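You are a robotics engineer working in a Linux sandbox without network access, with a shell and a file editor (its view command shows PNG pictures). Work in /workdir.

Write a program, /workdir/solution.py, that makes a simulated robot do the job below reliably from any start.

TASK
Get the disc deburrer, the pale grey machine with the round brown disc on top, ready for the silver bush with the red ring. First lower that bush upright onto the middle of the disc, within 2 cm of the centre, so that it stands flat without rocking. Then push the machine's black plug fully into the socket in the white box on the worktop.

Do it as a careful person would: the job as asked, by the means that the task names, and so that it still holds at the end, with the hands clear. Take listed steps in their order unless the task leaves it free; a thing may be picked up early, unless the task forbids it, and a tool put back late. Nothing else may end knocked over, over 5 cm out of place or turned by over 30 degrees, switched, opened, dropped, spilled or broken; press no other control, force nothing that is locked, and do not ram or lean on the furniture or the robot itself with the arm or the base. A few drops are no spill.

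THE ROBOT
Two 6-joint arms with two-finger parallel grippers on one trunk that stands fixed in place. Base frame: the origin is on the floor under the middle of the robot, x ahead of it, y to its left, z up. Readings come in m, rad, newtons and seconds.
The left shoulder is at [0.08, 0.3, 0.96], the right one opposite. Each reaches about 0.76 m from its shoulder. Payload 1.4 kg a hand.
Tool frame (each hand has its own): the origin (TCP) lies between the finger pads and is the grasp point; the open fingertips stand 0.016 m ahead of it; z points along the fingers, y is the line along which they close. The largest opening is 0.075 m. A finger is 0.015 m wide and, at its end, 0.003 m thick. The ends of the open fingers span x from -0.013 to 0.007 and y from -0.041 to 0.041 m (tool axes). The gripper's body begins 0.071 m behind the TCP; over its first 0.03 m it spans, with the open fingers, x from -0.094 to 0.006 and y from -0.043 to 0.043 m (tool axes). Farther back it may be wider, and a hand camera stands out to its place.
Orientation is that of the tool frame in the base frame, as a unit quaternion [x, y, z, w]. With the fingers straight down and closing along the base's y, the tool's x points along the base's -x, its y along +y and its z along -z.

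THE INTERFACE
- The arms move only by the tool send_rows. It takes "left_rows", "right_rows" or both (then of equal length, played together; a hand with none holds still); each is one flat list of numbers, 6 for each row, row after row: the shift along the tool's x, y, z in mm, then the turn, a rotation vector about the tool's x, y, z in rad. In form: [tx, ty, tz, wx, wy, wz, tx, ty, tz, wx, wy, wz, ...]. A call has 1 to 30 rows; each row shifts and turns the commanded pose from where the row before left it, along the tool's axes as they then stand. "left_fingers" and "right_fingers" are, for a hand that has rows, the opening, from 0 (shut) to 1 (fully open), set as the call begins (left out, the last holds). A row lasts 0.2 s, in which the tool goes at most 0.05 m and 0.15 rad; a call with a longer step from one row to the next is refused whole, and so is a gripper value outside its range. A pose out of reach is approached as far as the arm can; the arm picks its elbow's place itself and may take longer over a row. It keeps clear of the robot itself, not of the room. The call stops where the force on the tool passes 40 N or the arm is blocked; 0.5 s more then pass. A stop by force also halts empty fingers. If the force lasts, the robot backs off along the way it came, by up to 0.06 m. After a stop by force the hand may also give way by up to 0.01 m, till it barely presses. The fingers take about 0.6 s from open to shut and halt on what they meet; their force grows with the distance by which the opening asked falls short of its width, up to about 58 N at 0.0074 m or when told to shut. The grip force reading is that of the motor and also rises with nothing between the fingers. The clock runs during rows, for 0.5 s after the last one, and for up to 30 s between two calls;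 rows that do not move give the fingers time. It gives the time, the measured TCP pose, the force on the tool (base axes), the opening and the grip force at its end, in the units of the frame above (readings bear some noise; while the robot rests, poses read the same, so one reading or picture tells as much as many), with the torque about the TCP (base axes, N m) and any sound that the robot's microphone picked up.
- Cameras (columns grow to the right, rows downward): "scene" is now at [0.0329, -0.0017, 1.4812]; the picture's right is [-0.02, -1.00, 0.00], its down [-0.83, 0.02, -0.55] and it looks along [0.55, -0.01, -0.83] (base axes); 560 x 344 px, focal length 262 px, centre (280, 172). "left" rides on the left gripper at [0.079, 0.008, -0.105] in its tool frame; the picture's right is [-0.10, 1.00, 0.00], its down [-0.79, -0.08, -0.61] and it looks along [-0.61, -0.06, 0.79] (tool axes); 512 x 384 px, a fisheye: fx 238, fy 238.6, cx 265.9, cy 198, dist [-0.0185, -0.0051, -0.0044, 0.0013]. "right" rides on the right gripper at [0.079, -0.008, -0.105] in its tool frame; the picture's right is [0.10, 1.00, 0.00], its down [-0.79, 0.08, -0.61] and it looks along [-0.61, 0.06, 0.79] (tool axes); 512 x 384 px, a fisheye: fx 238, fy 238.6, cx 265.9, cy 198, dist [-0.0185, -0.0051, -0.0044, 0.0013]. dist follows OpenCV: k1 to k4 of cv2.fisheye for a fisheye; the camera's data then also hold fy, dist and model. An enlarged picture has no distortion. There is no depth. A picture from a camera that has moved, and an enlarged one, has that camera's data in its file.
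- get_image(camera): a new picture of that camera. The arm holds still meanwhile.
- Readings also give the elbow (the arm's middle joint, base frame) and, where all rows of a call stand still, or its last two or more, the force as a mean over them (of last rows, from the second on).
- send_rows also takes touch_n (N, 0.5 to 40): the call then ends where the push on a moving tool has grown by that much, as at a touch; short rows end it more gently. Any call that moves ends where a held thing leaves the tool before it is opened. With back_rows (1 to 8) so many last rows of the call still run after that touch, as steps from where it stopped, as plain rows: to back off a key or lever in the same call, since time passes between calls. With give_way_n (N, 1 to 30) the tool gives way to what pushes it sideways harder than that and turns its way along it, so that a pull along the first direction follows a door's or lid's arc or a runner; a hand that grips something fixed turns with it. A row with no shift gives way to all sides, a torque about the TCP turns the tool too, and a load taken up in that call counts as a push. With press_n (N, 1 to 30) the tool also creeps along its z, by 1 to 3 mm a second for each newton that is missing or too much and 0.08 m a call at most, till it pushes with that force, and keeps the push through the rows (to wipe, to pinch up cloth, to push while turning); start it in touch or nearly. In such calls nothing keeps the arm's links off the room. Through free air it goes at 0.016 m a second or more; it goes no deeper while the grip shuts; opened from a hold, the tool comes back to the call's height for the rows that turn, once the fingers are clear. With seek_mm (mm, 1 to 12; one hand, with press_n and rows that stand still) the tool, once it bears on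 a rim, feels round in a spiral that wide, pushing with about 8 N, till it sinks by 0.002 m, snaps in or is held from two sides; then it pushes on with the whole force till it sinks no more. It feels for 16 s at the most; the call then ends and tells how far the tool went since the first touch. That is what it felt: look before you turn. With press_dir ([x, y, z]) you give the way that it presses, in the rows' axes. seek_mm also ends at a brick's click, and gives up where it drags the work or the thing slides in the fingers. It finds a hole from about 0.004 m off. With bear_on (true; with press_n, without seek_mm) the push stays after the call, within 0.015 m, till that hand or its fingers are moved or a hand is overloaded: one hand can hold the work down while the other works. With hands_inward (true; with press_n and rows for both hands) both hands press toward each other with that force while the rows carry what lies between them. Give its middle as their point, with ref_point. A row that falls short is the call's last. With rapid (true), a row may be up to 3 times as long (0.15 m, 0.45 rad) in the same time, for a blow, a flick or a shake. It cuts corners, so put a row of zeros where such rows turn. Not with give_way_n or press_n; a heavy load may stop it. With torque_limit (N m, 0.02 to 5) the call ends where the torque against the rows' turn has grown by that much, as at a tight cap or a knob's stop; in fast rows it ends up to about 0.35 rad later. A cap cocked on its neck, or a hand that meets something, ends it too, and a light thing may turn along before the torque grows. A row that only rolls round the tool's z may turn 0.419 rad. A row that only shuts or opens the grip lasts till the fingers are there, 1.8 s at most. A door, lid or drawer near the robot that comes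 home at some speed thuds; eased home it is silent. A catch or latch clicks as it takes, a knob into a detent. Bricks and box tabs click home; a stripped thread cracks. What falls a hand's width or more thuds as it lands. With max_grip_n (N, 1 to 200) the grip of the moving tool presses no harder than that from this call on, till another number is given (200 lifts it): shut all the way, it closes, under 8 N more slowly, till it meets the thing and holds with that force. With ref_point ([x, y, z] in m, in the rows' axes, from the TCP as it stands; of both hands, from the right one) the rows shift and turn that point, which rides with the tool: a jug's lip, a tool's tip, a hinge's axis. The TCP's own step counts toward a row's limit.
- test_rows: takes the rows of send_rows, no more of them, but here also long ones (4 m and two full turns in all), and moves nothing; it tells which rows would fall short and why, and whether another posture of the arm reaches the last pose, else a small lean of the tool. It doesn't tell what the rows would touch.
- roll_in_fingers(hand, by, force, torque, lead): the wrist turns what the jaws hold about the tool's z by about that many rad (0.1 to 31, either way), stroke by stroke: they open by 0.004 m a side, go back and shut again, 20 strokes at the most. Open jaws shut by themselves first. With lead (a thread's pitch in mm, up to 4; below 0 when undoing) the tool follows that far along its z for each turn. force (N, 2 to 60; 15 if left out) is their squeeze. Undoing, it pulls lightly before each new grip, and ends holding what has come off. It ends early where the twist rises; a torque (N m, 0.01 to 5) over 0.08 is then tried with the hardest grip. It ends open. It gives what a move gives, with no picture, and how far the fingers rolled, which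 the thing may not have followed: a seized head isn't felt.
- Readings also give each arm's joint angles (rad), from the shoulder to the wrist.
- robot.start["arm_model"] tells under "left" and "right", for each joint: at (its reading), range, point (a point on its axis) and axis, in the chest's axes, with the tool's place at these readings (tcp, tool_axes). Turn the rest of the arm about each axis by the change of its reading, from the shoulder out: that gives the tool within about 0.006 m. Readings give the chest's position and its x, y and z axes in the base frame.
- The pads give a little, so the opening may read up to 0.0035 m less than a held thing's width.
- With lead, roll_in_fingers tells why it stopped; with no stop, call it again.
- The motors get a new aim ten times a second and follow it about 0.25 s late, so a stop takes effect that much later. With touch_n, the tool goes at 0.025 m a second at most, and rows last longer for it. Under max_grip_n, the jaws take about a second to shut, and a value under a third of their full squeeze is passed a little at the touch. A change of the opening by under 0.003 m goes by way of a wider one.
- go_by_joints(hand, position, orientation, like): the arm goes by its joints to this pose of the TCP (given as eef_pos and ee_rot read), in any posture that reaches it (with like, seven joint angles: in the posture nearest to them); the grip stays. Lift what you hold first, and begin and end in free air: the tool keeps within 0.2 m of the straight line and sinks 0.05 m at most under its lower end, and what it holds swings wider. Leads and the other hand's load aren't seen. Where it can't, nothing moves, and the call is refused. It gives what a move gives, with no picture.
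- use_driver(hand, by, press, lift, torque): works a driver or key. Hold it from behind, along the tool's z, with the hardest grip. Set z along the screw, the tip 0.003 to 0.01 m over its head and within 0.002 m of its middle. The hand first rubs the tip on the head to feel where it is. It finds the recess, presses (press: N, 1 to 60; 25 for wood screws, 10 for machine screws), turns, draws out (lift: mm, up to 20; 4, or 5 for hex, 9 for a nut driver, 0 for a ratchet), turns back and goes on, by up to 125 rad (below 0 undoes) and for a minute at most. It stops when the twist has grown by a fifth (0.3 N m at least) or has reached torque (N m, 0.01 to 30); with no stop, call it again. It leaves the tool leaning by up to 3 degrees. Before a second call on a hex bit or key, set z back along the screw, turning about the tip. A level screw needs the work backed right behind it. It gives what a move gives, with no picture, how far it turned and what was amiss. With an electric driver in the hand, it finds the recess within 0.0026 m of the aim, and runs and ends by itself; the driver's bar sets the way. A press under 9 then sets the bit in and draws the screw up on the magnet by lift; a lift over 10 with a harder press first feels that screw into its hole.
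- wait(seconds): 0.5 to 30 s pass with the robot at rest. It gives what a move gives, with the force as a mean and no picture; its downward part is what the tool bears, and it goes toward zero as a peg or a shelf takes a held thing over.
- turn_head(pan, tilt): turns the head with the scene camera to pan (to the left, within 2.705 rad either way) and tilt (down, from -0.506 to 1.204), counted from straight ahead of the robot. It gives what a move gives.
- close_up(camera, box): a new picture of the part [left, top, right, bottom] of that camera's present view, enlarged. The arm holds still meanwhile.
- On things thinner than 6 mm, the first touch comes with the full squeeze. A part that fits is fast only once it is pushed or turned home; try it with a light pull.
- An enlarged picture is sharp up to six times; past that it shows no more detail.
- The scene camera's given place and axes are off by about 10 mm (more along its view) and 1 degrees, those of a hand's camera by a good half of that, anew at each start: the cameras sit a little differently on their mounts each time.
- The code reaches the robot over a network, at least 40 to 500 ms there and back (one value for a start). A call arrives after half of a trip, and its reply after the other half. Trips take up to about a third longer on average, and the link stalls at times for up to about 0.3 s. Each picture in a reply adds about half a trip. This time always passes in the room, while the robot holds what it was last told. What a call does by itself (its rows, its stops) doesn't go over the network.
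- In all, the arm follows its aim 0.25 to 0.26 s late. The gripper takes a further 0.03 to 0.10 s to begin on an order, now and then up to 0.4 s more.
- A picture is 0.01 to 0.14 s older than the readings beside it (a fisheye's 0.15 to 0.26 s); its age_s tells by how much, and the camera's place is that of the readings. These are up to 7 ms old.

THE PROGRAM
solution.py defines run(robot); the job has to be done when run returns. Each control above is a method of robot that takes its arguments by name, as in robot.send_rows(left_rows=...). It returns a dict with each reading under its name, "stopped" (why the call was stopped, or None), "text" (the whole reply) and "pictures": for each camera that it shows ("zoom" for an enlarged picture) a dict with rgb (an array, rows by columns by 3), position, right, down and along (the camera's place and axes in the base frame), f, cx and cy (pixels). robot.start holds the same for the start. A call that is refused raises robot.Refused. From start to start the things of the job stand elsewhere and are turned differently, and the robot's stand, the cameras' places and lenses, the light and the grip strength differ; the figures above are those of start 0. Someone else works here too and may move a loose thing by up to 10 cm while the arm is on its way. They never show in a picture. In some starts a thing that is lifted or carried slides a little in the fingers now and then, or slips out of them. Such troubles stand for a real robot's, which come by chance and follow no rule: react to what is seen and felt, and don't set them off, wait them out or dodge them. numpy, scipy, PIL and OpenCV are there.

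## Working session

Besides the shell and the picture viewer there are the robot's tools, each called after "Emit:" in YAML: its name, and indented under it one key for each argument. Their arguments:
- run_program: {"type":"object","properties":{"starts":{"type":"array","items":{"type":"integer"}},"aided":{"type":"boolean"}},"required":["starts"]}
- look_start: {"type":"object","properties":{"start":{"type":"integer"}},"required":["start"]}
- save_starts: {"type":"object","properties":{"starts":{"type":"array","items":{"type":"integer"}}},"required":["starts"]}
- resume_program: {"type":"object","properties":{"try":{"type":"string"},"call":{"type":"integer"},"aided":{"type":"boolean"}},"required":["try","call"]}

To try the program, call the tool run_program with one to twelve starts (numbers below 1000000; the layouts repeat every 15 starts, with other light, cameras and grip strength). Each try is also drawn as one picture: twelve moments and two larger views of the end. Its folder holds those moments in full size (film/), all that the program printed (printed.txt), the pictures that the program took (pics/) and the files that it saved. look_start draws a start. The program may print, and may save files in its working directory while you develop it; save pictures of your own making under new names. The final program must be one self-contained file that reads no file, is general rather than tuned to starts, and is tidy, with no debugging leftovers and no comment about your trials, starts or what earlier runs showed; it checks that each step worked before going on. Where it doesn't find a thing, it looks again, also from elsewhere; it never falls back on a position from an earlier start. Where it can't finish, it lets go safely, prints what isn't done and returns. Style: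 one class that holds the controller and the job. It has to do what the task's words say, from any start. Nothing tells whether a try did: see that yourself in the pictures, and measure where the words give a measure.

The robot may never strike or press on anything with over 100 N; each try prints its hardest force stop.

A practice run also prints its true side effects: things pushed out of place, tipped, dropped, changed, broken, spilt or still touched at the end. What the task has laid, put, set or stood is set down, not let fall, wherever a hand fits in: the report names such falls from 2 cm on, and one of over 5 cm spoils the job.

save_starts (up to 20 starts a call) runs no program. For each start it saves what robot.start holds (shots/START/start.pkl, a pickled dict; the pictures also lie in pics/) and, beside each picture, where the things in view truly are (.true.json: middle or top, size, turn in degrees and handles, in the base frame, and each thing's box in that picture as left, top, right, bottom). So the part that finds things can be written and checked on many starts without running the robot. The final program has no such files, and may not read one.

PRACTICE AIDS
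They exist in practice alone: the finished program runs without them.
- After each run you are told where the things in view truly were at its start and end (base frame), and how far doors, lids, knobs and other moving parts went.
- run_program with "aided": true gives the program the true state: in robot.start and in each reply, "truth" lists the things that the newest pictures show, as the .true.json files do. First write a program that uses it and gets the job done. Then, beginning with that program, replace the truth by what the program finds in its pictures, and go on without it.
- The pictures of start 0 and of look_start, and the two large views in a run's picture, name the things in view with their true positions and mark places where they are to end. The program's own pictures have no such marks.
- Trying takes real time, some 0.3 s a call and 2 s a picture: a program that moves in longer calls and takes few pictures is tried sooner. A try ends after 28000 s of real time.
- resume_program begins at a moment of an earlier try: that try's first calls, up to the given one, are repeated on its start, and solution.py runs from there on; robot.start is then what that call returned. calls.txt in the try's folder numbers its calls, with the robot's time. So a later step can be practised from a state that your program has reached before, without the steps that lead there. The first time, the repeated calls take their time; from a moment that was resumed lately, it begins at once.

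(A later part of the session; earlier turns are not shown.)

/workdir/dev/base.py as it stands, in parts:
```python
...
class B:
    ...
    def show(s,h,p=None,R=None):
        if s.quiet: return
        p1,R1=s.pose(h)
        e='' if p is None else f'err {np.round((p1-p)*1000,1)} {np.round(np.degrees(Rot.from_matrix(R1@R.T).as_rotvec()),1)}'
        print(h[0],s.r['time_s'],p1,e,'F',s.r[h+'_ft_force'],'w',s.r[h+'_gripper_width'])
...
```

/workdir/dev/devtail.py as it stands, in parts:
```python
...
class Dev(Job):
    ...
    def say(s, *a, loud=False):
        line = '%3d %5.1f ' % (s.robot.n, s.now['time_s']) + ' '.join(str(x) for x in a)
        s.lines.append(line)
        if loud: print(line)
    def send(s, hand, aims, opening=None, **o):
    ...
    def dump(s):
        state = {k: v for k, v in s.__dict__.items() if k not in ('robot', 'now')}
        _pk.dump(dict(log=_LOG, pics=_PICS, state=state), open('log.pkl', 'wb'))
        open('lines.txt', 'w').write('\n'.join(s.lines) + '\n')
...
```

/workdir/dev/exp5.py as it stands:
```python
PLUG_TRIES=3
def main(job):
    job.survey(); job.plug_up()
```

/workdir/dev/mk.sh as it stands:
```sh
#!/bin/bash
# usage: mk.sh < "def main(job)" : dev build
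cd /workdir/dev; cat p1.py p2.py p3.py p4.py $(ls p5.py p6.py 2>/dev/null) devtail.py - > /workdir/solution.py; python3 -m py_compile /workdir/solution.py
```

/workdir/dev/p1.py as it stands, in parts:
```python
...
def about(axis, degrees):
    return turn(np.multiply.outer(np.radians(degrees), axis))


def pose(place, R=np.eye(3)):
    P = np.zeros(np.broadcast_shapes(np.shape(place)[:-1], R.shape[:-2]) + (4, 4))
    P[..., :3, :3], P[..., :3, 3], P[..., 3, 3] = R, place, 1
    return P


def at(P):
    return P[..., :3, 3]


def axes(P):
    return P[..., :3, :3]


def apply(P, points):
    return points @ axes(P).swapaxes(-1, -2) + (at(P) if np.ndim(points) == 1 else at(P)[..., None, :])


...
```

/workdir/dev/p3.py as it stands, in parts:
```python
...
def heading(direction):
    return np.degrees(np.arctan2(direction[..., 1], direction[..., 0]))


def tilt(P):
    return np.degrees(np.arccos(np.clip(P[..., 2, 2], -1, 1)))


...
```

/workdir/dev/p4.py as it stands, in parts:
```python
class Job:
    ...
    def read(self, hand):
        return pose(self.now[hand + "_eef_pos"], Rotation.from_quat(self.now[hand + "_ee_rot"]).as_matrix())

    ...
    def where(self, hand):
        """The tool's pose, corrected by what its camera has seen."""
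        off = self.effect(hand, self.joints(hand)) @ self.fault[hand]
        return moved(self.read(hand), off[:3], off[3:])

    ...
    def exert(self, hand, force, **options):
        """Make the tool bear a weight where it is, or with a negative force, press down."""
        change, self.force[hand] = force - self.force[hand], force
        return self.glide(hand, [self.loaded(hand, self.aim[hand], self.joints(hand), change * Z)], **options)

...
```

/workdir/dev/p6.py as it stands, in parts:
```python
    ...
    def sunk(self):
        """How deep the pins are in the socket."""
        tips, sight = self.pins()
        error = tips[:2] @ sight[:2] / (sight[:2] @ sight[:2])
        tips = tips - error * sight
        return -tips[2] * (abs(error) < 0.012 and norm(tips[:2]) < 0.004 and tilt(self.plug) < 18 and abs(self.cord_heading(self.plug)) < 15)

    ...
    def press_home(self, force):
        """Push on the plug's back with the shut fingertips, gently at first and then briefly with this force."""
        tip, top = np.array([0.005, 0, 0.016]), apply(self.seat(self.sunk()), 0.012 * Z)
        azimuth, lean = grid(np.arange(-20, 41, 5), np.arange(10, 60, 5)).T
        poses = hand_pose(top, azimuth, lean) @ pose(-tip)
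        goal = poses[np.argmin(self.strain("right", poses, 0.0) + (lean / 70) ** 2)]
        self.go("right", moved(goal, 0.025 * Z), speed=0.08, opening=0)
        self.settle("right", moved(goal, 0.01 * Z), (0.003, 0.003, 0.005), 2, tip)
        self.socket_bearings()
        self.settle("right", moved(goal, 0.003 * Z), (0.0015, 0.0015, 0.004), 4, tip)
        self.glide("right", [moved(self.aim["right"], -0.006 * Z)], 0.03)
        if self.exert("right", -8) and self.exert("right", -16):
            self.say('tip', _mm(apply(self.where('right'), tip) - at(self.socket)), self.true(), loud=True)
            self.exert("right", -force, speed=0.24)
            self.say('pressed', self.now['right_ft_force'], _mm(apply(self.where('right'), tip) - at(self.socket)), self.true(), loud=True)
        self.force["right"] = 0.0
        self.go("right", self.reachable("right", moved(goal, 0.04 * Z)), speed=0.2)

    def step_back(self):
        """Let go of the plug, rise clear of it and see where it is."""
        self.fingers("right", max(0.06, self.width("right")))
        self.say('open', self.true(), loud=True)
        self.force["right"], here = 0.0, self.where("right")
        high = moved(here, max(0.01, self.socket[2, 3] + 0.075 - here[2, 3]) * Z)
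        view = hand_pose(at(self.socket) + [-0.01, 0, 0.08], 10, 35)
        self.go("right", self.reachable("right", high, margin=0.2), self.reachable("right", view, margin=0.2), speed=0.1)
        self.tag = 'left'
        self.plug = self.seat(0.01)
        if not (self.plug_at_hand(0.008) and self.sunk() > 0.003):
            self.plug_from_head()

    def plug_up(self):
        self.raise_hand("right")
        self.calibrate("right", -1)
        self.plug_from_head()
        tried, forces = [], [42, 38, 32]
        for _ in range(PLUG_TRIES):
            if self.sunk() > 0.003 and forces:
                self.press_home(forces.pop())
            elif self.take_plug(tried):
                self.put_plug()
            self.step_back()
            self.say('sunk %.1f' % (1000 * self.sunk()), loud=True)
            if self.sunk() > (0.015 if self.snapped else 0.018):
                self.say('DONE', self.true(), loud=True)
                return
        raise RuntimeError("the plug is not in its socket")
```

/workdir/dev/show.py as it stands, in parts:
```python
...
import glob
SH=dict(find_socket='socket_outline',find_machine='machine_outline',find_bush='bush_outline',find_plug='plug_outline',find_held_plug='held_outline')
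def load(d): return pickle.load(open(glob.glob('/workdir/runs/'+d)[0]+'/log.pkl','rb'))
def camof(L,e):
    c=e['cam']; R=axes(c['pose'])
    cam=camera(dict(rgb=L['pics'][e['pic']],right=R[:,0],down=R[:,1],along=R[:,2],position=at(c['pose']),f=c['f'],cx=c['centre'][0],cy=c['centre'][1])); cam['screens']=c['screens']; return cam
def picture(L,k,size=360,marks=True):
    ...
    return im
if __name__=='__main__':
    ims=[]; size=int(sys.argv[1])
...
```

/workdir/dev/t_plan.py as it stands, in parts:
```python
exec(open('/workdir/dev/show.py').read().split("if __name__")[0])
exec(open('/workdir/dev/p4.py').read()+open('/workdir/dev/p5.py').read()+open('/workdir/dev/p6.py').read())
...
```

```bash
cd /workdir/dev; python3 - <<'E'
exec(open('/workdir/dev/ed.py').read()) if False else None
open('ed.py','w').write('''def sub(f,a,b):
    s=open(f).read(); assert s.count(a)==1,(f,a,s.count(a)); open(f,'w').write(s.replace(a,b))
def between(f,a,b,new):
    s=open(f).read(); i=s.index(a); j=s.index(b,i) if b else len(s); open(f,'w').write(s[:i]+new+s[j:])
''')
exec(open('ed.py').read())
sub('p6.py','''            self.exert("right", -force, speed=0.24)
''','''            if (np.abs(apply(self.where("right"), tip) - at(self.socket)) < (0.011, 0.011, 0.037)).all():
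                self.exert("right", -force, speed=0.24)
''')
sub('p6.py','self.sunk() > 0.003):','self.sunk() > 0.002):')
sub('p6.py','if self.sunk() > 0.003 and','if self.sunk() > 0.002 and')
sub('devtail.py',"if loud: print(line)","if loud and globals().get('LOUD'): print(line)")
sub('devtail.py',"s.lines.append(line)","s.lines.append(('*' if loud else ' ') + line)")
sub('devtail.py',"""        main(job)
""","""        main(job)
    except RuntimeError as e:
        job.say('GAVE UP', e, loud=True); print(e)
""")
E
cat > sm.sh <<'E'
#!/bin/bash
# sm.sh RUN [starts] : loud lines
r=$1; shift; for d in $(if [ $# = 0 ]; then ls -dv /workdir/runs/${r}_start*; else for s in "$@"; do echo /workdir/runs/${r}_start$s; done; fi); do echo "== $(basename $d)"; grep '^\*' $d/lines.txt | sed -E 's/^\* *//; s/ +/ /g; s/\[ /[/g; s/\.0 / /g; s/\. / /g; s/\.\]/]/g; s/stopped in row [0-9]+ \([a-z]+ hand\): //; s/SEND //; s/TRUE/T/; s/^([0-9]+) [0-9.]+ /\1 /; s/ gap .* cost/ cost/; s/ \(hand on something outside\); the c//' | cut -c1-${W:-125}; done
E
bash mk.sh < exp5.py
```

```text
(no output)
```

Emit:
run_program:
  starts: [0,1,2,4,7,9]
  aided: true

```text
start 0: the program ran to its end; ended at 144 s after 60 calls; force stops 0; side effects: none; picture: runs/046_start0/film.png
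truly, at the start (base frame, m): red-ringed short bush middle [0.512, 0.123, 0.899], turned 118.0 degrees; abrasive disc middle [0.597, 0.0, 0.961], turned to 0.0 degrees (shut 0.0, open 360.0); disc deburrer plug middle [0.632, -0.117, 0.891], turned -1.0 degrees; socket middle [0.557, -0.147, 0.898], turned 90.0 degrees; reject bin middle [0.64, 0.26, 0.915], turned 90.0 degrees; disc deburrer cord middle [0.642, -0.142, 0.889]; suction head middle [0.595, -0.53, 0.89], turned 90.0 degrees; vent button middle [0.595, -0.53, 0.922], slid to -0.0 (shut 0.0, open 0.003); machined bush middle [0.8, -0.142, 0.902], turned 90.0 degrees; finished part carrier middle [0.8, -0.11, 0.876], turned 90.0 degrees
truly, at the end (base frame, m): red-ringed short bush middle [0.512, 0.123, 0.899], turned 118.0 degrees; abrasive disc middle [0.597, 0.0, 0.961], turned to 0.0 degrees (shut 0.0, open 360.0); disc deburrer plug middle [0.632, -0.117, 0.891], turned -1.0 degrees; socket middle [0.557, -0.147, 0.898], turned 90.0 degrees; reject bin middle [0.64, 0.26, 0.915], turned 90.0 degrees; disc deburrer cord middle [0.642, -0.142, 0.889]; suction head middle [0.595, -0.53, 0.89], turned 90.0 degrees; machined bush middle [0.8, -0.142, 0.902], turned 90.0 degrees; finished part carrier middle [0.8, -0.11, 0.876], turned 90.0 degrees; square cover plate middle [0.876, -0.31, 0.871], turned 86.0 degrees; machined bush middle [0.868, -0.142, 0.902], turned 90.0 degrees; square cover plate middle [0.878, -0.415, 0.871], turned 91.0 degrees
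truly, parts that move: abrasive disc turns from 0 (shut) to 360 (open) degrees: 0 at the start, 0 to 0 on the way, 0 at the end; vent button slides from 0 (shut) to 3 (open) mm: -0 at the start, -0 to -0 on the way, -0 at the end
the plug is not in its socket

start 1: the program ran to its end; ended at 135 s after 66 calls; force stops 0; side effects: none; picture: runs/046_start1/film.png
truly, at the start (base frame, m): red-ringed short bush middle [0.561, 0.149, 0.899], turned 23.0 degrees; abrasive disc middle [0.647, 0.0, 0.961], turned to 0.0 degrees (shut 0.0, open 360.0); disc deburrer plug middle [0.68, -0.16, 0.891], turned -9.0 degrees; socket middle [0.607, -0.147, 0.898], turned 90.0 degrees; reject bin middle [0.69, 0.26, 0.915], turned 90.0 degrees; disc deburrer cord middle [0.689, -0.145, 0.889]; suction head middle [0.645, -0.53, 0.89], turned 90.0 degrees; vent button middle [0.645, -0.53, 0.922], slid to -0.0 (shut 0.0, open 0.003)
truly, at the end (base frame, m): red-ringed short bush middle [0.561, 0.149, 0.899], turned 23.0 degrees; abrasive disc middle [0.647, 0.0, 0.961], turned to 0.0 degrees (shut 0.0, open 360.0); disc deburrer plug middle [0.678, -0.147, 0.891], turned -34.0 degrees; socket middle [0.607, -0.147, 0.898], turned 90.0 degrees; disc deburrer cord middle [0.685, -0.146, 0.887]; reject bin middle [0.69, 0.26, 0.915], turned 90.0 degrees; suction head middle [0.645, -0.53, 0.89], turned 90.0 degrees; machined bush middle [0.85, -0.142, 0.902], turned 90.0 degrees; finished part carrier middle [0.85, -0.11, 0.876], turned 90.0 degrees; square cover plate middle [0.926, -0.31, 0.871], turned 86.0 degrees; machined bush middle [0.918, -0.142, 0.902], turned 90.0 degrees; square cover plate middle [0.928, -0.415, 0.871], turned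 91.0 degrees
truly, parts that move: abrasive disc turns from 0 (shut) to 360 (open) degrees: 0 at the start, 0 to 0 on the way, 0 at the end; vent button slides from 0 (shut) to 3 (open) mm: -0 at the start, -0 to -0 on the way, -0 at the end
the plug is not in its socket

start 2: the program ran to its end; ended at 129 s after 78 calls; force stops 0; side effects: none; picture: runs/046_start2/film.png
truly, at the start (base frame, m): red-ringed short bush middle [0.558, 0.12, 0.899], turned -127.0 degrees; abrasive disc middle [0.597, 0.0, 0.961], turned to 0.0 degrees (shut 0.0, open 360.0); disc deburrer plug middle [0.666, -0.14, 0.891], turned 35.0 degrees; socket middle [0.557, -0.147, 0.898], turned 90.0 degrees; reject bin middle [0.64, 0.26, 0.915], turned 90.0 degrees; suction head middle [0.595, -0.53, 0.89], turned 90.0 degrees; vent button middle [0.595, -0.53, 0.922], slid to -0.0 (shut 0.0, open 0.003); disc deburrer cord middle [0.667, -0.144, 0.888]; machined bush middle [0.8, -0.142, 0.902], turned 90.0 degrees; finished part carrier middle [0.8, -0.11, 0.876], turned 90.0 degrees
truly, at the end (base frame, m): red-ringed short bush middle [0.558, 0.12, 0.899], turned -127.0 degrees; abrasive disc middle [0.597, 0.0, 0.961], turned to 0.0 degrees (shut 0.0, open 360.0); disc deburrer plug middle [0.557, -0.147, 0.912], turned 90.0 degrees; socket middle [0.557, -0.147, 0.898], turned 90.0 degrees; disc deburrer cord middle [0.623, -0.132, 0.894]; reject bin middle [0.64, 0.26, 0.915], turned 90.0 degrees; machined bush middle [0.8, -0.142, 0.902], turned 90.0 degrees; finished part carrier middle [0.8, -0.11, 0.876], turned 90.0 degrees; machined bush middle [0.868, -0.142, 0.902], turned 90.0 degrees; machined bush middle [0.868, -0.077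, 0.902], turned 90.0 degrees; square cover plate middle [0.876, -0.31, 0.871], turned 86.0 degrees; parts scale middle [0.87, 0.09, 0.879], turned 90.0 degrees; square cover plate middle [0.878, -0.415, 0.871], turned 91.0 degrees
truly, parts that move: abrasive disc turns from 0 (shut) to 360 (open) degrees: 0 at the start, 0 to 0 on the way, 0 at the end; vent button slides from 0 (shut) to 3 (open) mm: -0 at the start, -0 to -0 on the way, -0 at the end; parts scale tare button slides from 0 (shut) to 2 (open) mm: -0 at the start, -0 to -0 on the way, -0 at the end

start 4: the program ran to its end; ended at 94 s after 44 calls; force stops 0; side effects: deburrer plug was not pressed home; picture: runs/046_start4/film.png
truly, at the start (base frame, m): red-ringed short bush middle [0.515, 0.197, 0.899], turned 65.0 degrees; abrasive disc middle [0.597, 0.05, 0.961], turned to 0.0 degrees (shut 0.0, open 360.0); disc deburrer plug middle [0.646, -0.088, 0.891], turned 89.0 degrees; socket middle [0.557, -0.097, 0.898], turned 90.0 degrees; reject bin middle [0.64, 0.31, 0.915], turned 90.0 degrees; suction head middle [0.595, -0.48, 0.89], turned 90.0 degrees; vent button middle [0.595, -0.48, 0.922], slid to -0.0 (shut 0.0, open 0.003); disc deburrer cord middle [0.66, -0.081, 0.886]; black nest plate middle [0.499, -0.687, 0.8], turned 90.0 degrees
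truly, at the end (base frame, m): red-ringed short bush middle [0.515, 0.197, 0.899], turned 65.0 degrees; abrasive disc middle [0.597, 0.05, 0.961], turned to 0.0 degrees (shut 0.0, open 360.0); disc deburrer plug middle [0.628, -0.124, 0.889], turned 79.0 degrees; socket middle [0.557, -0.097, 0.898], turned 90.0 degrees; reject bin middle [0.64, 0.31, 0.915], turned 90.0 degrees; disc deburrer cord middle [0.652, -0.101, 0.883]; suction head middle [0.595, -0.48, 0.89], turned 90.0 degrees; machined bush middle [0.8, -0.092, 0.902], turned 90.0 degrees; finished part carrier middle [0.8, -0.06, 0.876], turned 90.0 degrees; square cover plate middle [0.876, -0.26, 0.871], turned 86.0 degrees; machined bush middle [0.868, -0.092, 0.902], turned 90.0 degrees; square cover plate middle [0.878, -0.365, 0.871], turned 91.0 degrees
truly, parts that move: abrasive disc turns from 0 (shut) to 360 (open) degrees: 0 at the start, 0 to 0 on the way, 0 at the end; vent button slides from 0 (shut) to 3 (open) mm: -0 at the start, -0 to -0 on the way, -0 at the end
the plug is not to be seen

start 7: the program ran to its end; ended at 141 s after 80 calls; force stops 0; side effects: none; picture: runs/046_start7/film.png
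truly, at the start (base frame, m): red-ringed short bush middle [0.556, 0.136, 0.899], turned 160.0 degrees; abrasive disc middle [0.597, 0.0, 0.961], turned to 0.0 degrees (shut 0.0, open 360.0); disc deburrer plug middle [0.629, -0.163, 0.891], turned 12.0 degrees; socket middle [0.557, -0.147, 0.898], turned 90.0 degrees; reject bin middle [0.64, 0.26, 0.915], turned 90.0 degrees; suction head middle [0.595, -0.53, 0.89], turned 90.0 degrees; vent button middle [0.595, -0.53, 0.922], slid to -0.0 (shut 0.0, open 0.003); machined bush middle [0.8, -0.142, 0.902], turned 90.0 degrees; finished part carrier middle [0.8, -0.11, 0.876], turned 90.0 degrees
truly, at the end (base frame, m): red-ringed short bush middle [0.556, 0.136, 0.899], turned 160.0 degrees; abrasive disc middle [0.597, 0.0, 0.961], turned to 0.0 degrees (shut 0.0, open 360.0); disc deburrer plug middle [0.557, -0.147, 0.912], turned 90.0 degrees; socket middle [0.557, -0.147, 0.898], turned 90.0 degrees; disc deburrer cord middle [0.623, -0.131, 0.892]; reject bin middle [0.64, 0.26, 0.915], turned 90.0 degrees; machined bush middle [0.8, -0.142, 0.902], turned 90.0 degrees; finished part carrier middle [0.8, -0.11, 0.876], turned 90.0 degrees; machined bush middle [0.868, -0.142, 0.902], turned 90.0 degrees; machined bush middle [0.868, -0.077, 0.902], turned 90.0 degrees; square cover plate middle [0.876, -0.31, 0.871], turned 86.0 degrees; parts scale middle [0.87, 0.09, 0.879], turned 90.0 degrees; square cover plate middle [0.878, -0.415, 0.871], turned 91.0 degrees
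truly, parts that move: abrasive disc turns from 0 (shut) to 360 (open) degrees: 0 at the start, 0 to 0 on the way, 0 at the end; vent button slides from 0 (shut) to 3 (open) mm: -0 at the start, -0 to -0 on the way, -0 at the end

start 9: the program ran to its end; ended at 69 s after 41 calls; force stops 0; side effects: none; picture: runs/046_start9/film.png
truly, at the start (base frame, m): red-ringed short bush middle [0.541, 0.029, 0.899], turned 176.0 degrees; abrasive disc middle [0.597, -0.1, 0.961], turned to 0.0 degrees (shut 0.0, open 360.0); disc deburrer plug middle [0.66, -0.245, 0.891], turned -27.0 degrees; socket middle [0.557, -0.247, 0.898], turned 90.0 degrees; disc deburrer cord middle [0.649, -0.238, 0.887]; reject bin middle [0.64, 0.16, 0.915], turned 90.0 degrees; suction head middle [0.595, -0.63, 0.89], turned 90.0 degrees; vent button middle [0.595, -0.63, 0.922], slid to -0.0 (shut 0.0, open 0.003); machined bush middle [0.8, -0.242, 0.902], turned 90.0 degrees; finished part carrier middle [0.8, -0.21, 0.876], turned 90.0 degrees
truly, at the end (base frame, m): red-ringed short bush middle [0.541, 0.029, 0.899], turned 176.0 degrees; abrasive disc middle [0.597, -0.1, 0.961], turned to 0.0 degrees (shut 0.0, open 360.0); disc deburrer plug middle [0.636, -0.237, 0.892], turned -11.0 degrees; socket middle [0.557, -0.247, 0.898], turned 90.0 degrees; disc deburrer cord middle [0.647, -0.238, 0.89]; reject bin middle [0.64, 0.16, 0.915], turned 90.0 degrees; suction head middle [0.595, -0.63, 0.89], turned 90.0 degrees; machined bush middle [0.8, -0.242, 0.902], turned 90.0 degrees; finished part carrier middle [0.8, -0.21, 0.876], turned 90.0 degrees; square cover plate middle [0.876, -0.41, 0.871], turned 86.0 degrees; machined bush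 middle [0.868, -0.242, 0.902], turned 90.0 degrees; square cover plate middle [0.878, -0.515, 0.871], turned 91.0 degrees
truly, parts that move: abrasive disc turns from 0 (shut) to 360 (open) degrees: 0 at the start, 0 to 0 on the way, 0 at the end; vent button slides from 0 (shut) to 3 (open) mm: -0 at the start, -0 to -0 on the way, -0 at the end
the plug is not to be seen
```

```bash
cd /workdir/dev; bash sm.sh 046
```

```text
== 046_start0
13 plan e -95 swivel 0 lean 20 h -5 yaw 12 roll -20 az -80 open 60 cost 2.58 [-0 2.1 9.6] 24491
19 open T [75 30 -18] yaw -1 tilt 2
28 sunk -0.0
28 plan e -89 swivel 0 lean 20 h -8 yaw 6 roll -20 az -82 open 57 cost 2.01 [-0 2.1 6.6] 24457
34 open T [75 30 -18] yaw -1 tilt 2
44 sunk -0.0
44 plan e -96 swivel -0 lean 20 h -5 yaw 12 roll -20 az -80 open 60 cost 2.41 [-0 2.1 9.6] 24457
50 open T [75 30 -18] yaw -1 tilt 2
60 sunk -0.0
60 GAVE UP the plug is not in its socket
== 046_start1
12 plan e -98 swivel 90 lean 50 h -2 yaw 0 roll 0 az -8 open 51 cost 3.66 [14.8 0 7.9] 22777
17 plan e -98 swivel 90 lean 50 h -2 yaw 6 roll 0 az -2 open 55 cost 3.59 [14.8 0 7.9] 22820
31 width 41.4 for 39.4 T [76 -6 -17] yaw -12 tilt 5
32 open T [71 0 -18] yaw -34 tilt 12
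40 sunk -0.0
40 plan e -125 swivel 90 lean 45 h -3 yaw 12 roll 0 az -23 open 58 cost 4.35 [13.6 0 8.2] 16357
45 open T [71 0 -18] yaw -34 tilt 12
53 sunk -0.0
53 plan e -125 swivel 90 lean 50 h 1 yaw 12 roll 0 az -24 open 58 cost 4.37 [11.3 0 10.9] 16405
58 open T [71 0 -18] yaw -34 tilt 12
66 sunk -0.0
66 GAVE UP the plug is not in its socket
== 046_start2
12 plan e -53 swivel 90 lean 40 h -7 yaw 0 roll 0 az 37 open 51 cost 1.06 [-22 0 5.6] 28579
16 plan e -56 swivel 90 lean 40 h -7 yaw 0 roll 0 az 34 open 51 cost 1.01 [-22 0 5.6] 28762
27 width 39.2 for 39.4 T [108 8 -17] yaw 33 tilt 1
29 seating 0.33
44 aimed [0.1 -0.2 4.1] T [0 -1 27] yaw 89 tilt 2
52 pushed [-1.1 3.2 -15.9] sunk 0 T [0 0 9] yaw 90 tilt 1
55 right False the held thing left the tool; the commanded pose is n []
60 open T [0 -1 10] yaw 90 tilt 3
64 sunk 13.7
71 tip [-0.6 0.8 25 ] T [0 0 8] yaw 90 tilt 1
72 right False the arm was blocked ['heard: snap']
72 pressed [-1.7, -0.6, 3.6] [2.5 -0.5 23.6] T [0 0 3] yaw 90 tilt 0
74 open T [0 0 3] yaw 90 tilt 0
78 sunk 20.4
78 DONE T [0 0 3] yaw 90 tilt 0
== 046_start4
12 plan e -0 swivel -0 lean 35 h -7 yaw 0 roll -5 az 0 open 49 cost 0.61 [-0 3.4 5.9] 35041
18 plan e -1 swivel 0 lean 40 h -7 yaw 0 roll -5 az -0 open 49 cost 0.56 [-0 3.9 5.6] 34946
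28 width 35.8 for 35.4 T [89 8 -17] yaw 88 tilt 4
30 seating 24.12
35 stand T [28 14 23] yaw 24 tilt 24
36 open T [71 -27 -20] yaw 79 tilt 64
44 GAVE UP the plug is not to be seen
== 046_start7
12 plan e -76 swivel 90 lean 35 h -7 yaw 0 roll 0 az 14 open 51 cost 1.14 [14.5 0 5.9] 26653
18 plan e -77 swivel 90 lean 35 h -7 yaw 0 roll 0 az 14 open 51 cost 1.09 [14.5 0 5.9] 26495
31 width 39.3 for 39.4 T [72 -16 -18] yaw 12 tilt 5
33 seating 0.24
51 aimed [-0.3 -0.5 1.8] T [-1 2 23] yaw 89 tilt 3
59 pushed [-0.2 -2.5 -12.9] sunk 14.3 T [0 0 8] yaw 90 tilt 1
60 open T [0 0 8] yaw 90 tilt 2
65 sunk 13.7
73 tip [-1.2 0.8 25.7] T [0 0 7] yaw 90 tilt 1
74 right False the arm was blocked ['heard: snap']
74 pressed [-1.4, -0.3, 5.4] [0.6 1.3 25.4] T [0 0 3] yaw 90 tilt 0
76 open T [0 0 3] yaw 90 tilt 0
80 sunk 20.2
80 DONE T [0 0 3] yaw 90 tilt 0
== 046_start9
12 plan e -116 swivel 90 lean 35 h -7 yaw 12 roll -10 az -14 open 61 cost 2.13 [14.5 0 5.9] 21097
18 plan e -115 swivel 90 lean 35 h -7 yaw 6 roll -15 az -20 open 60 cost 2.16 [14.5 0 5.9] 20951
32 width 52.4 for 39.4 T [101 3 -11] yaw -27 tilt 3
33 open T [96 6 -12] yaw -7 tilt 13
41 GAVE UP the plug is not to be seen
```

```bash
cd /workdir/dev; sed -n 5,14p ../runs/046_start0/lines.txt | cut -c1-170; echo; sed -n 14,30p ../runs/046_start4/lines.txt | cut -c1-170; python3 show.py 325 '046_start0@5:9' '046_start4@6:14' '046_start9@6:14'
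```

```text
  13  12.9 plug head2 0.62 0.75 w17 [39.3 37.1 18.1] yaw -4 tilt 6 TRUE [ 75.  30. -18.] yaw -1.0 tilt 2
* 13  12.9 plan e -95 swivel 0 lean 20 h -5 yaw 12 roll -20 az -80 open 60 gap 7.6 short 1.0 seat 0.17 cost 2.58 [-0.   2.1  9.6] 24491
  16  36.9 settle right True 0 [ 0.2 -0.7 -0.2  0.2  0.1  0.2] lead [ 0.   0.7  0.3 -0.2 -0.1 -0.2]
  17  36.9 bearings right True 0.65 0.87 [ 2.   2.7 -0.7 -0.6 -1.  -0.1]
  18  36.9 plug hover 0.58 0.56 w1 [ 57.5  16.3 -17.7] yaw 17 tilt 13 TRUE [ 75.  30. -18.] yaw -1.0 tilt 2
* 19  40.7 open TRUE [ 75.  30. -18.] yaw -1.0 tilt 2
  23  50.9 bearings right True 0.78 0.51 [-3.1  3.1  1.   0.6  0.   0.3]
  24  50.9 plug left 0.21 0.13 w-2 [ 0.7  0.  10.8] yaw 93 tilt 5 TRUE [ 75.  30. -18.] yaw -1.0 tilt 2
  26  56.3 bearings right True 0.74 0.47 [-0.9 -2.5  0.1  0.3  0.2 -0.2]
  27  56.3 plug head 0.67 0.78 w21 [37.9 37.7 20.6] yaw -3 tilt 7 TRUE [ 75.  30. -18.] yaw -1.0 tilt 2

  26  47.0 at TRUE [ 89.   9. -18.] yaw 89.0 tilt 3
* 28  49.2 width 35.8 for 35.4 TRUE [ 89.   8. -17.] yaw 88.0 tilt 4
  30  52.4 plug lifted 0.65 0.84 w17 [85.2  8.4 12.4] yaw -179 tilt 11 TRUE [79.  8. 18.] yaw 88.0 tilt 3
  30  52.4 held [ -3.5   0.6  10.9 -63.1   8.8 -64.4] 0.0358
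* 30  52.4 seating 24.12
  35  72.8 settle right False 0 [-40.    4.8  24.9 -12.    7.6   8. ] lead [ 40.2  -4.5 -16.1  11.4  -8.3  -7.9]
  35  72.8 settle right False 0 [-40.5   5.1  32.5 -12.5   6.7   8.1] lead [ 40.2  -4.5 -16.1  11.4  -8.3  -7.9]
* 35  72.8 stand TRUE [28. 14. 23.] yaw 24.0 tilt 24
* 36  74.6 open TRUE [ 71. -27. -20.] yaw 79.0 tilt 64
  40  87.0 bearings right True 0.77 0.48 [-1.4  0.9  0.2 -0.1 -0.1  0.3]
  41  87.0 plug left 0.25 0.15 w-1 [-0.7 -0.3 11.2] yaw 90 tilt 1 TRUE [ 71. -27. -20.] yaw 79.0 tilt 64
  43  92.6 bearings right True 0.77 0.44 [ 0.6 -2.1 -1.8 -0.2  0.5 -0.2]
  44  92.6 plug head 0.44 0.68 w4 [38.4 11.5 21.8] yaw -179 tilt 9 TRUE [ 71. -27. -20.] yaw 79.0 tilt 64
  44  92.6 plug head 0.50 0.62 w5 [39.5 13.3 22.9] yaw -179 tilt 20 TRUE [ 71. -27. -20.] yaw 79.0 tilt 64
* 44  92.6 GAVE UP the plug is not to be seen
```

View /workdir/dev/t.png

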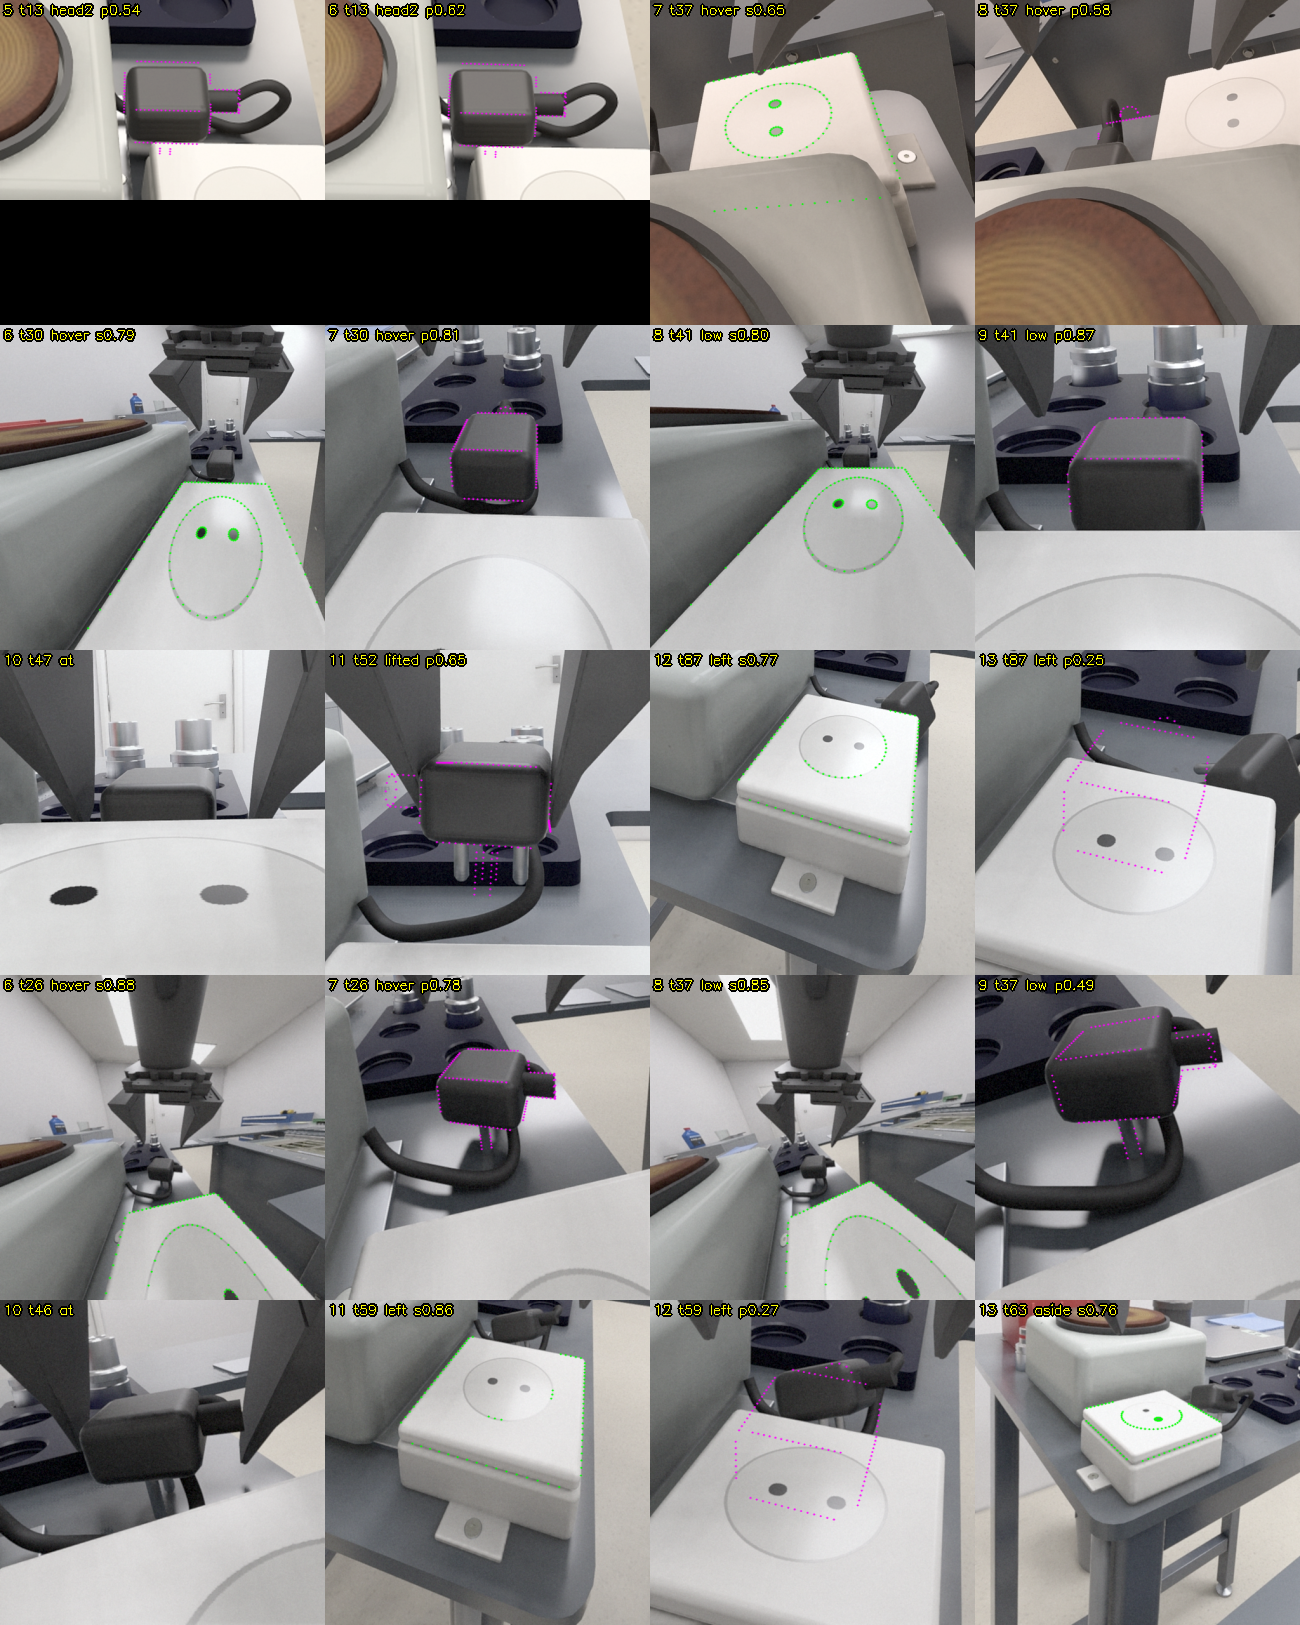

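```bash
cd /workdir/dev; cat > t_x.py <<'E'
exec(open('/workdir/dev/show.py').read().rsplit("if __name__",1)[0])
ims=[]
for d in ('046_start1','046_start2','041_start3','046_start7','046_start9','041_start13'):
    L=load(d)
    for tag in ('head2','hover','at'):
        e=[e for e in L['log'] if e['tag']==tag and e['fn']!='find_socket'][0]
        im=picture(L,e['pic'],330 if tag=='head2' else 203,False)[:203]; cv2.putText(im,d[9:],(3,30),0,0.5,(255,0,0),2); ims.append(im)
rows=[np.hstack([i[:202] for i in ims[k:k+6]]) for k in range(0,18,6)]
cv2.imwrite('t.png',np.vstack(rows)[...,::-1])
E
python3 t_x.py; grep -h -E "plug (head2|hover|low)" ../runs/046_start{1,2,4,7,9}/lines.txt ../runs/041_start*/lines.txt | cut -c12-130
```

```text
plug head2 0.72 0.91 w25 [ 69.  -12.7 -15.6] yaw -9 tilt 2 TRUE [ 73. -13. -18.] yaw -9.0 tilt 0
plug hover 0.80 0.81 w20 [ 70.  -13.8 -17. ] yaw -8 tilt 1 TRUE [ 73. -13. -18.] yaw -9.0 tilt 0
plug low 0.66 0.48 w3 [ 63.  -19.7 -15.4] yaw -30 tilt 14 TRUE [ 73. -13. -18.] yaw -9.0 tilt 0
plug head2 0.81 0.92 w20 [ 65.4   0.3 -15. ] yaw -35 tilt 13 TRUE [ 71.   0. -18.] yaw -34.0 tilt 12
plug hover 0.69 0.22 w2 [ 71.6   1.6 -17.9] yaw -25 tilt 19 TRUE [ 71.   0. -18.] yaw -34.0 tilt 12
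plug head2 0.80 0.92 w20 [ 65.8  -0.1 -15.6] yaw -36 tilt 12 TRUE [ 71.   0. -18.] yaw -34.0 tilt 12
plug hover 0.84 0.15 w2 [ 66.8   0.2 -17.3] yaw -31 tilt 14 TRUE [ 71.   0. -18.] yaw -34.0 tilt 12
plug head2 0.82 0.91 w21 [ 65.8  -0.2 -15.7] yaw -36 tilt 11 TRUE [ 71.   0. -18.] yaw -34.0 tilt 12
plug head2 0.68 0.86 w26 [108.6   8.4 -16.7] yaw 37 tilt 5 TRUE [109.   7. -18.] yaw 35.0 tilt 1
plug hover 0.72 0.73 w23 [110.3   8.7 -18.9] yaw 34 tilt 2 TRUE [109.   7. -18.] yaw 35.0 tilt 1
plug low 0.70 0.82 w27 [107.8   6.1 -17.4] yaw 35 tilt 1 TRUE [109.   7. -18.] yaw 35.0 tilt 1
plug head2 0.82 0.91 w36 [ 87.6   9.8 -15.3] yaw 90 tilt 6 TRUE [ 89.   9. -18.] yaw 89.0 tilt 3
plug hover 0.81 0.79 w25 [ 86.4   9.  -16.6] yaw 89 tilt 1 TRUE [ 89.   9. -18.] yaw 89.0 tilt 3
plug low 0.87 0.80 w20 [ 87.2   9.  -17.4] yaw 89 tilt 2 TRUE [ 89.   9. -18.] yaw 89.0 tilt 3
plug head2 0.74 0.82 w25 [ 70.  -14.4 -16.8] yaw 14 tilt 6 TRUE [ 72. -16. -18.] yaw 12.0 tilt 4
plug hover 0.74 0.83 w23 [ 71.6 -14.9 -18. ] yaw 14 tilt 6 TRUE [ 72. -16. -18.] yaw 12.0 tilt 4
plug low 0.84 0.86 w27 [ 70.8 -15.4 -17.6] yaw 13 tilt 5 TRUE [ 72. -16. -18.] yaw 12.0 tilt 4
plug head2 0.71 0.90 w29 [102.1   1.6 -19.6] yaw -26 tilt 4 TRUE [103.   2. -18.] yaw -27.0 tilt 3
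plug hover 0.78 0.65 w24 [100.7   1.9 -17.3] yaw -26 tilt 3 TRUE [103.   2. -18.] yaw -27.0 tilt 3
plug low 0.49 0.61 w6 [108.9   1.1 -17. ] yaw -31 tilt 12 TRUE [103.   2. -18.] yaw -27.0 tilt 3
plug head2 0.55 0.75 w14 [ 80.4  12.  -17.6] yaw -3 tilt 19 TRUE [ 79.  10. -17.] yaw -11.0 tilt 31
lug head2 0.64 0.74 w18 [103.5  -2.  -17.9] yaw 6 tilt 3 TRUE [106.  -4. -18.] yaw 3.0 tilt 1
lug hover 0.72 0.85 w27 [103.5  -3.7 -18. ] yaw 4 tilt 2 TRUE [106.  -4. -18.] yaw 3.0 tilt 1
lug low 0.78 0.88 w31 [105.3  -3.3 -18.2] yaw 3 tilt 1 TRUE [106.  -4. -18.] yaw 3.0 tilt 1
lug head2 0.67 0.70 w14 [ 63.8 -13.3 -20.8] yaw 10 tilt 29 TRUE [ 73.  -9. -16.] yaw -26.0 tilt 68
lug head2 0.67 0.91 w27 [ 93.   11.  -16.4] yaw 25 tilt 3 TRUE [ 94.  12. -18.] yaw 25.0 tilt 0
lug hover 0.74 0.86 w27 [ 90.3   8.  -16.9] yaw 26 tilt 4 TRUE [ 94.  12. -18.] yaw 25.0 tilt 0
lug low 0.68 0.82 w16 [ 90.5   8.  -17. ] yaw 25 tilt 3 TRUE [ 94.  12. -18.] yaw 25.0 tilt 0
```

View /workdir/dev/t.png

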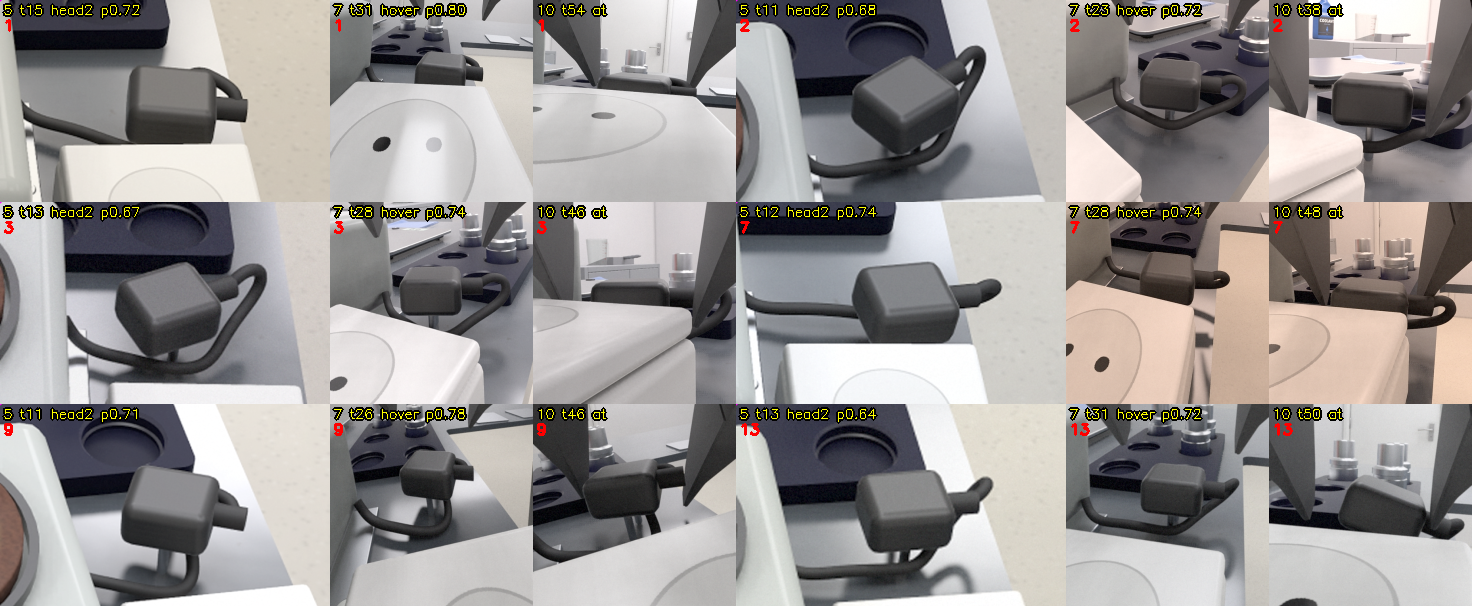

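```bash
cd /workdir/dev; cat > bench.py <<'E'
exec(open('/workdir/dev/show.py').read().rsplit("if __name__",1)[0])
def collect(runs):
    out=[]
    for d in sorted(sum([glob.glob('/workdir/runs/%s_start*'%r) for r in runs],[])):
        try: L=load(d.split('/')[-1])
        except Exception as e: continue
        st=L['state']
        if 'T0' not in st or 'socket' not in st['T0']: continue
        S=st['socket']; ref=st['T0']['socket']['centre']
        for e in L['log']:
            if e['fn']!='find_plug' or len(e['args'])<5: continue
            T={t['name']:t for t in e['truth'] or []}.get('disc deburrer plug')
            if not T: continue
            c=np.array(T['centre'])-[ref[0],ref[1],.909]
            mv=[m for m in st['moves'] if m[7]<=e['t']+1e-6 and m[0]=='right']
            out.append(dict(run=d.split('/')[-1],tag=e['tag'],pic=e['pic'],rgb=L['pics'][e['pic']],cam=e['cam'],args=e['args'],out=e['out'],c=c,yaw=T['yaw'],tilt=T.get('tilt',0),socket=S,boxes=st['boxes'],table=st['table'],machine=st['machine'],hand=mv[-1][3] if mv else None,width=mv[-1][6] if mv else None))
    return out
def cam_of(it):
    return camof(dict(pics=[it['rgb']]),dict(cam=it['cam'],pic=0))
def err(it,P):
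    if P is None: return np.full(5,99.)
    d=(apply(P,-0.0103*Z)-at(it['socket']))@axes(it['socket'])-it['c']
    return np.r_[d*1000,(heading(axes(it['socket']).T@P[:3,0])-it['yaw']+180)%360-180,tilt(P)-it['tilt']]
def truepose(it):
    return it['socket']@pose(it['c'],about(Z,it['yaw']))@pose(0.0103*Z)
if __name__=='__main__':
    D=collect(sys.argv[1:]); pickle.dump(D,open('bench.pkl','wb'))
    import collections
    print(len(D),collections.Counter(it['tag'] for it in D))
    for i,it in enumerate(D):
        e=err(it,it['out']['pose'])
        if (norm(e[:3])>8 or abs(e[3])>12) and it['tag']!='left': print(i,it['run'],it['tag'],it['pic'],np.round(e),'tilt',it['tilt'],'%.2f w%.0f'%(it['out']['score'],it['out'].get('worth',0)))
E
OMP_NUM_THREADS=1 python3 bench.py 024 025 026 027 028 029 030 031 032 033 034 039 041 043 044 045 046
```

```text
222 Counter({'head': 47, 'head2': 41, 'hover': 34, 'left': 34, 'lifted': 20, 'aim': 12, 'pushed': 12, 'over': 10, 'low': 10, 'turned': 2})
14 024_start13 lifted 9 [37.  7. 61. -3. -5.] tilt 7 0.68 w24
17 024_start13 head 15 [  33.   70.  -38. -121.  -38.] tilt 43 0.48 w2
21 024_start13 lifted 20 [ 6. -1.  8.  1.  2.] tilt 35 0.84 w26
28 024_start13 pushed 34 [ 8. -0. -1.  0. -0.] tilt 2 0.67 w18
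29 024_start13 aim 36 [ 8.  1. -1. -0.  1.] tilt 0 0.67 w19
34 024_start13 hover 46 [-8.  3. -0. 13.  4.] tilt 9 0.48 w2
43 024_start13 head 65 [-17.   6.  16.  -2.   7.] tilt 1 0.70 w23
44 024_start13 head2 66 [-19.   7.  17.  -1.   2.] tilt 1 0.61 w16
45 024_start13 hover 68 [-23.  -3.  17.   2.  14.] tilt 1 0.47 w2
59 028_start11 head 4 [  -6.    2.    1. -176.    7.] tilt 0 0.60 w11
117 039_start13 hover 7 [-12.  -2.  -2.   3.   7.] tilt 1 0.64 w18
130 041_start13 head 4 [  -3.    1.   -0. -178.    5.] tilt 1 0.69 w27
136 041_start13 head 16 [-14.  -0.  -2.  16. -62.] tilt 68 0.61 w8
137 041_start13 head 16 [ -9.  -4.  -5.  29. -40.] tilt 68 0.66 w9
138 041_start13 head2 17 [ -9.  -5.  -5.  35. -39.] tilt 68 0.67 w14
151 046_start0 head 4 [-36.   7.  39.  -4.   6.] tilt 2 0.69 w22
152 046_start0 head2 5 [-36.   7.  36.  -3.   4.] tilt 2 0.54 w12
153 046_start0 head 4 [-35.   7.  37.  -3.   5.] tilt 2 0.70 w24
154 046_start0 head2 6 [-35.   6.  36.  -4.   4.] tilt 2 0.62 w17
155 046_start0 hover 8 [-17. -15.   0.  17.  11.] tilt 2 0.58 w1
157 046_start0 head 12 [-36.   7.  39.  -3.   5.] tilt 2 0.67 w21
158 046_start0 head2 13 [-38.   9.  39.   2.   2.] tilt 2 0.59 w13
159 046_start0 hover 15 [-14.   1.   3.  23.  30.] tilt 2 0.53 w-3
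161 046_start0 head 19 [-36.   7.  39.  -3.   5.] tilt 2 0.67 w20
162 046_start0 head2 20 [-35.   7.  36.  -4.   4.] tilt 2 0.55 w12
163 046_start0 head 19 [-35.   7.  37.  -3.   5.] tilt 2 0.69 w23
164 046_start0 head2 21 [-35.   6.  37.  -4.   6.] tilt 2 0.59 w14
165 046_start0 hover 23 [-17. -16.   1.  16.  11.] tilt 2 0.55 w1
167 046_start0 head 27 [-36.   7.  39.  -4.   6.] tilt 2 0.68 w22
168 046_start0 head2 28 [-35.   7.  37.  -5.   5.] tilt 2 0.52 w10
169 046_start0 head 27 [-35.   6.  37.  -4.   6.] tilt 2 0.69 w24
170 046_start0 head2 29 [-35.   6.  36.  -4.   4.] tilt 2 0.61 w17
174 046_start1 low 9 [-10.  -6.   3. -20.  14.] tilt 0 0.66 w3
190 046_start2 lifted 11 [ 7. -0. -4.  1.  7.] tilt 2 0.59 w17
193 046_start2 pushed 18 [-1.  6. -4. 90.  6.] tilt 1 0.81 w12
200 046_start4 lifted 11 [ 6. -0. -6. 92.  8.] tilt 3 0.65 w17
202 046_start4 head 15 [-33.  38.  42. 102. -55.] tilt 64 0.44 w4
203 046_start4 head 15 [-31.  40.  43. 102. -44.] tilt 64 0.50 w5
219 046_start9 head 14 [  2.   6.  -1.  23. -21.] tilt 31 0.49 w8
```

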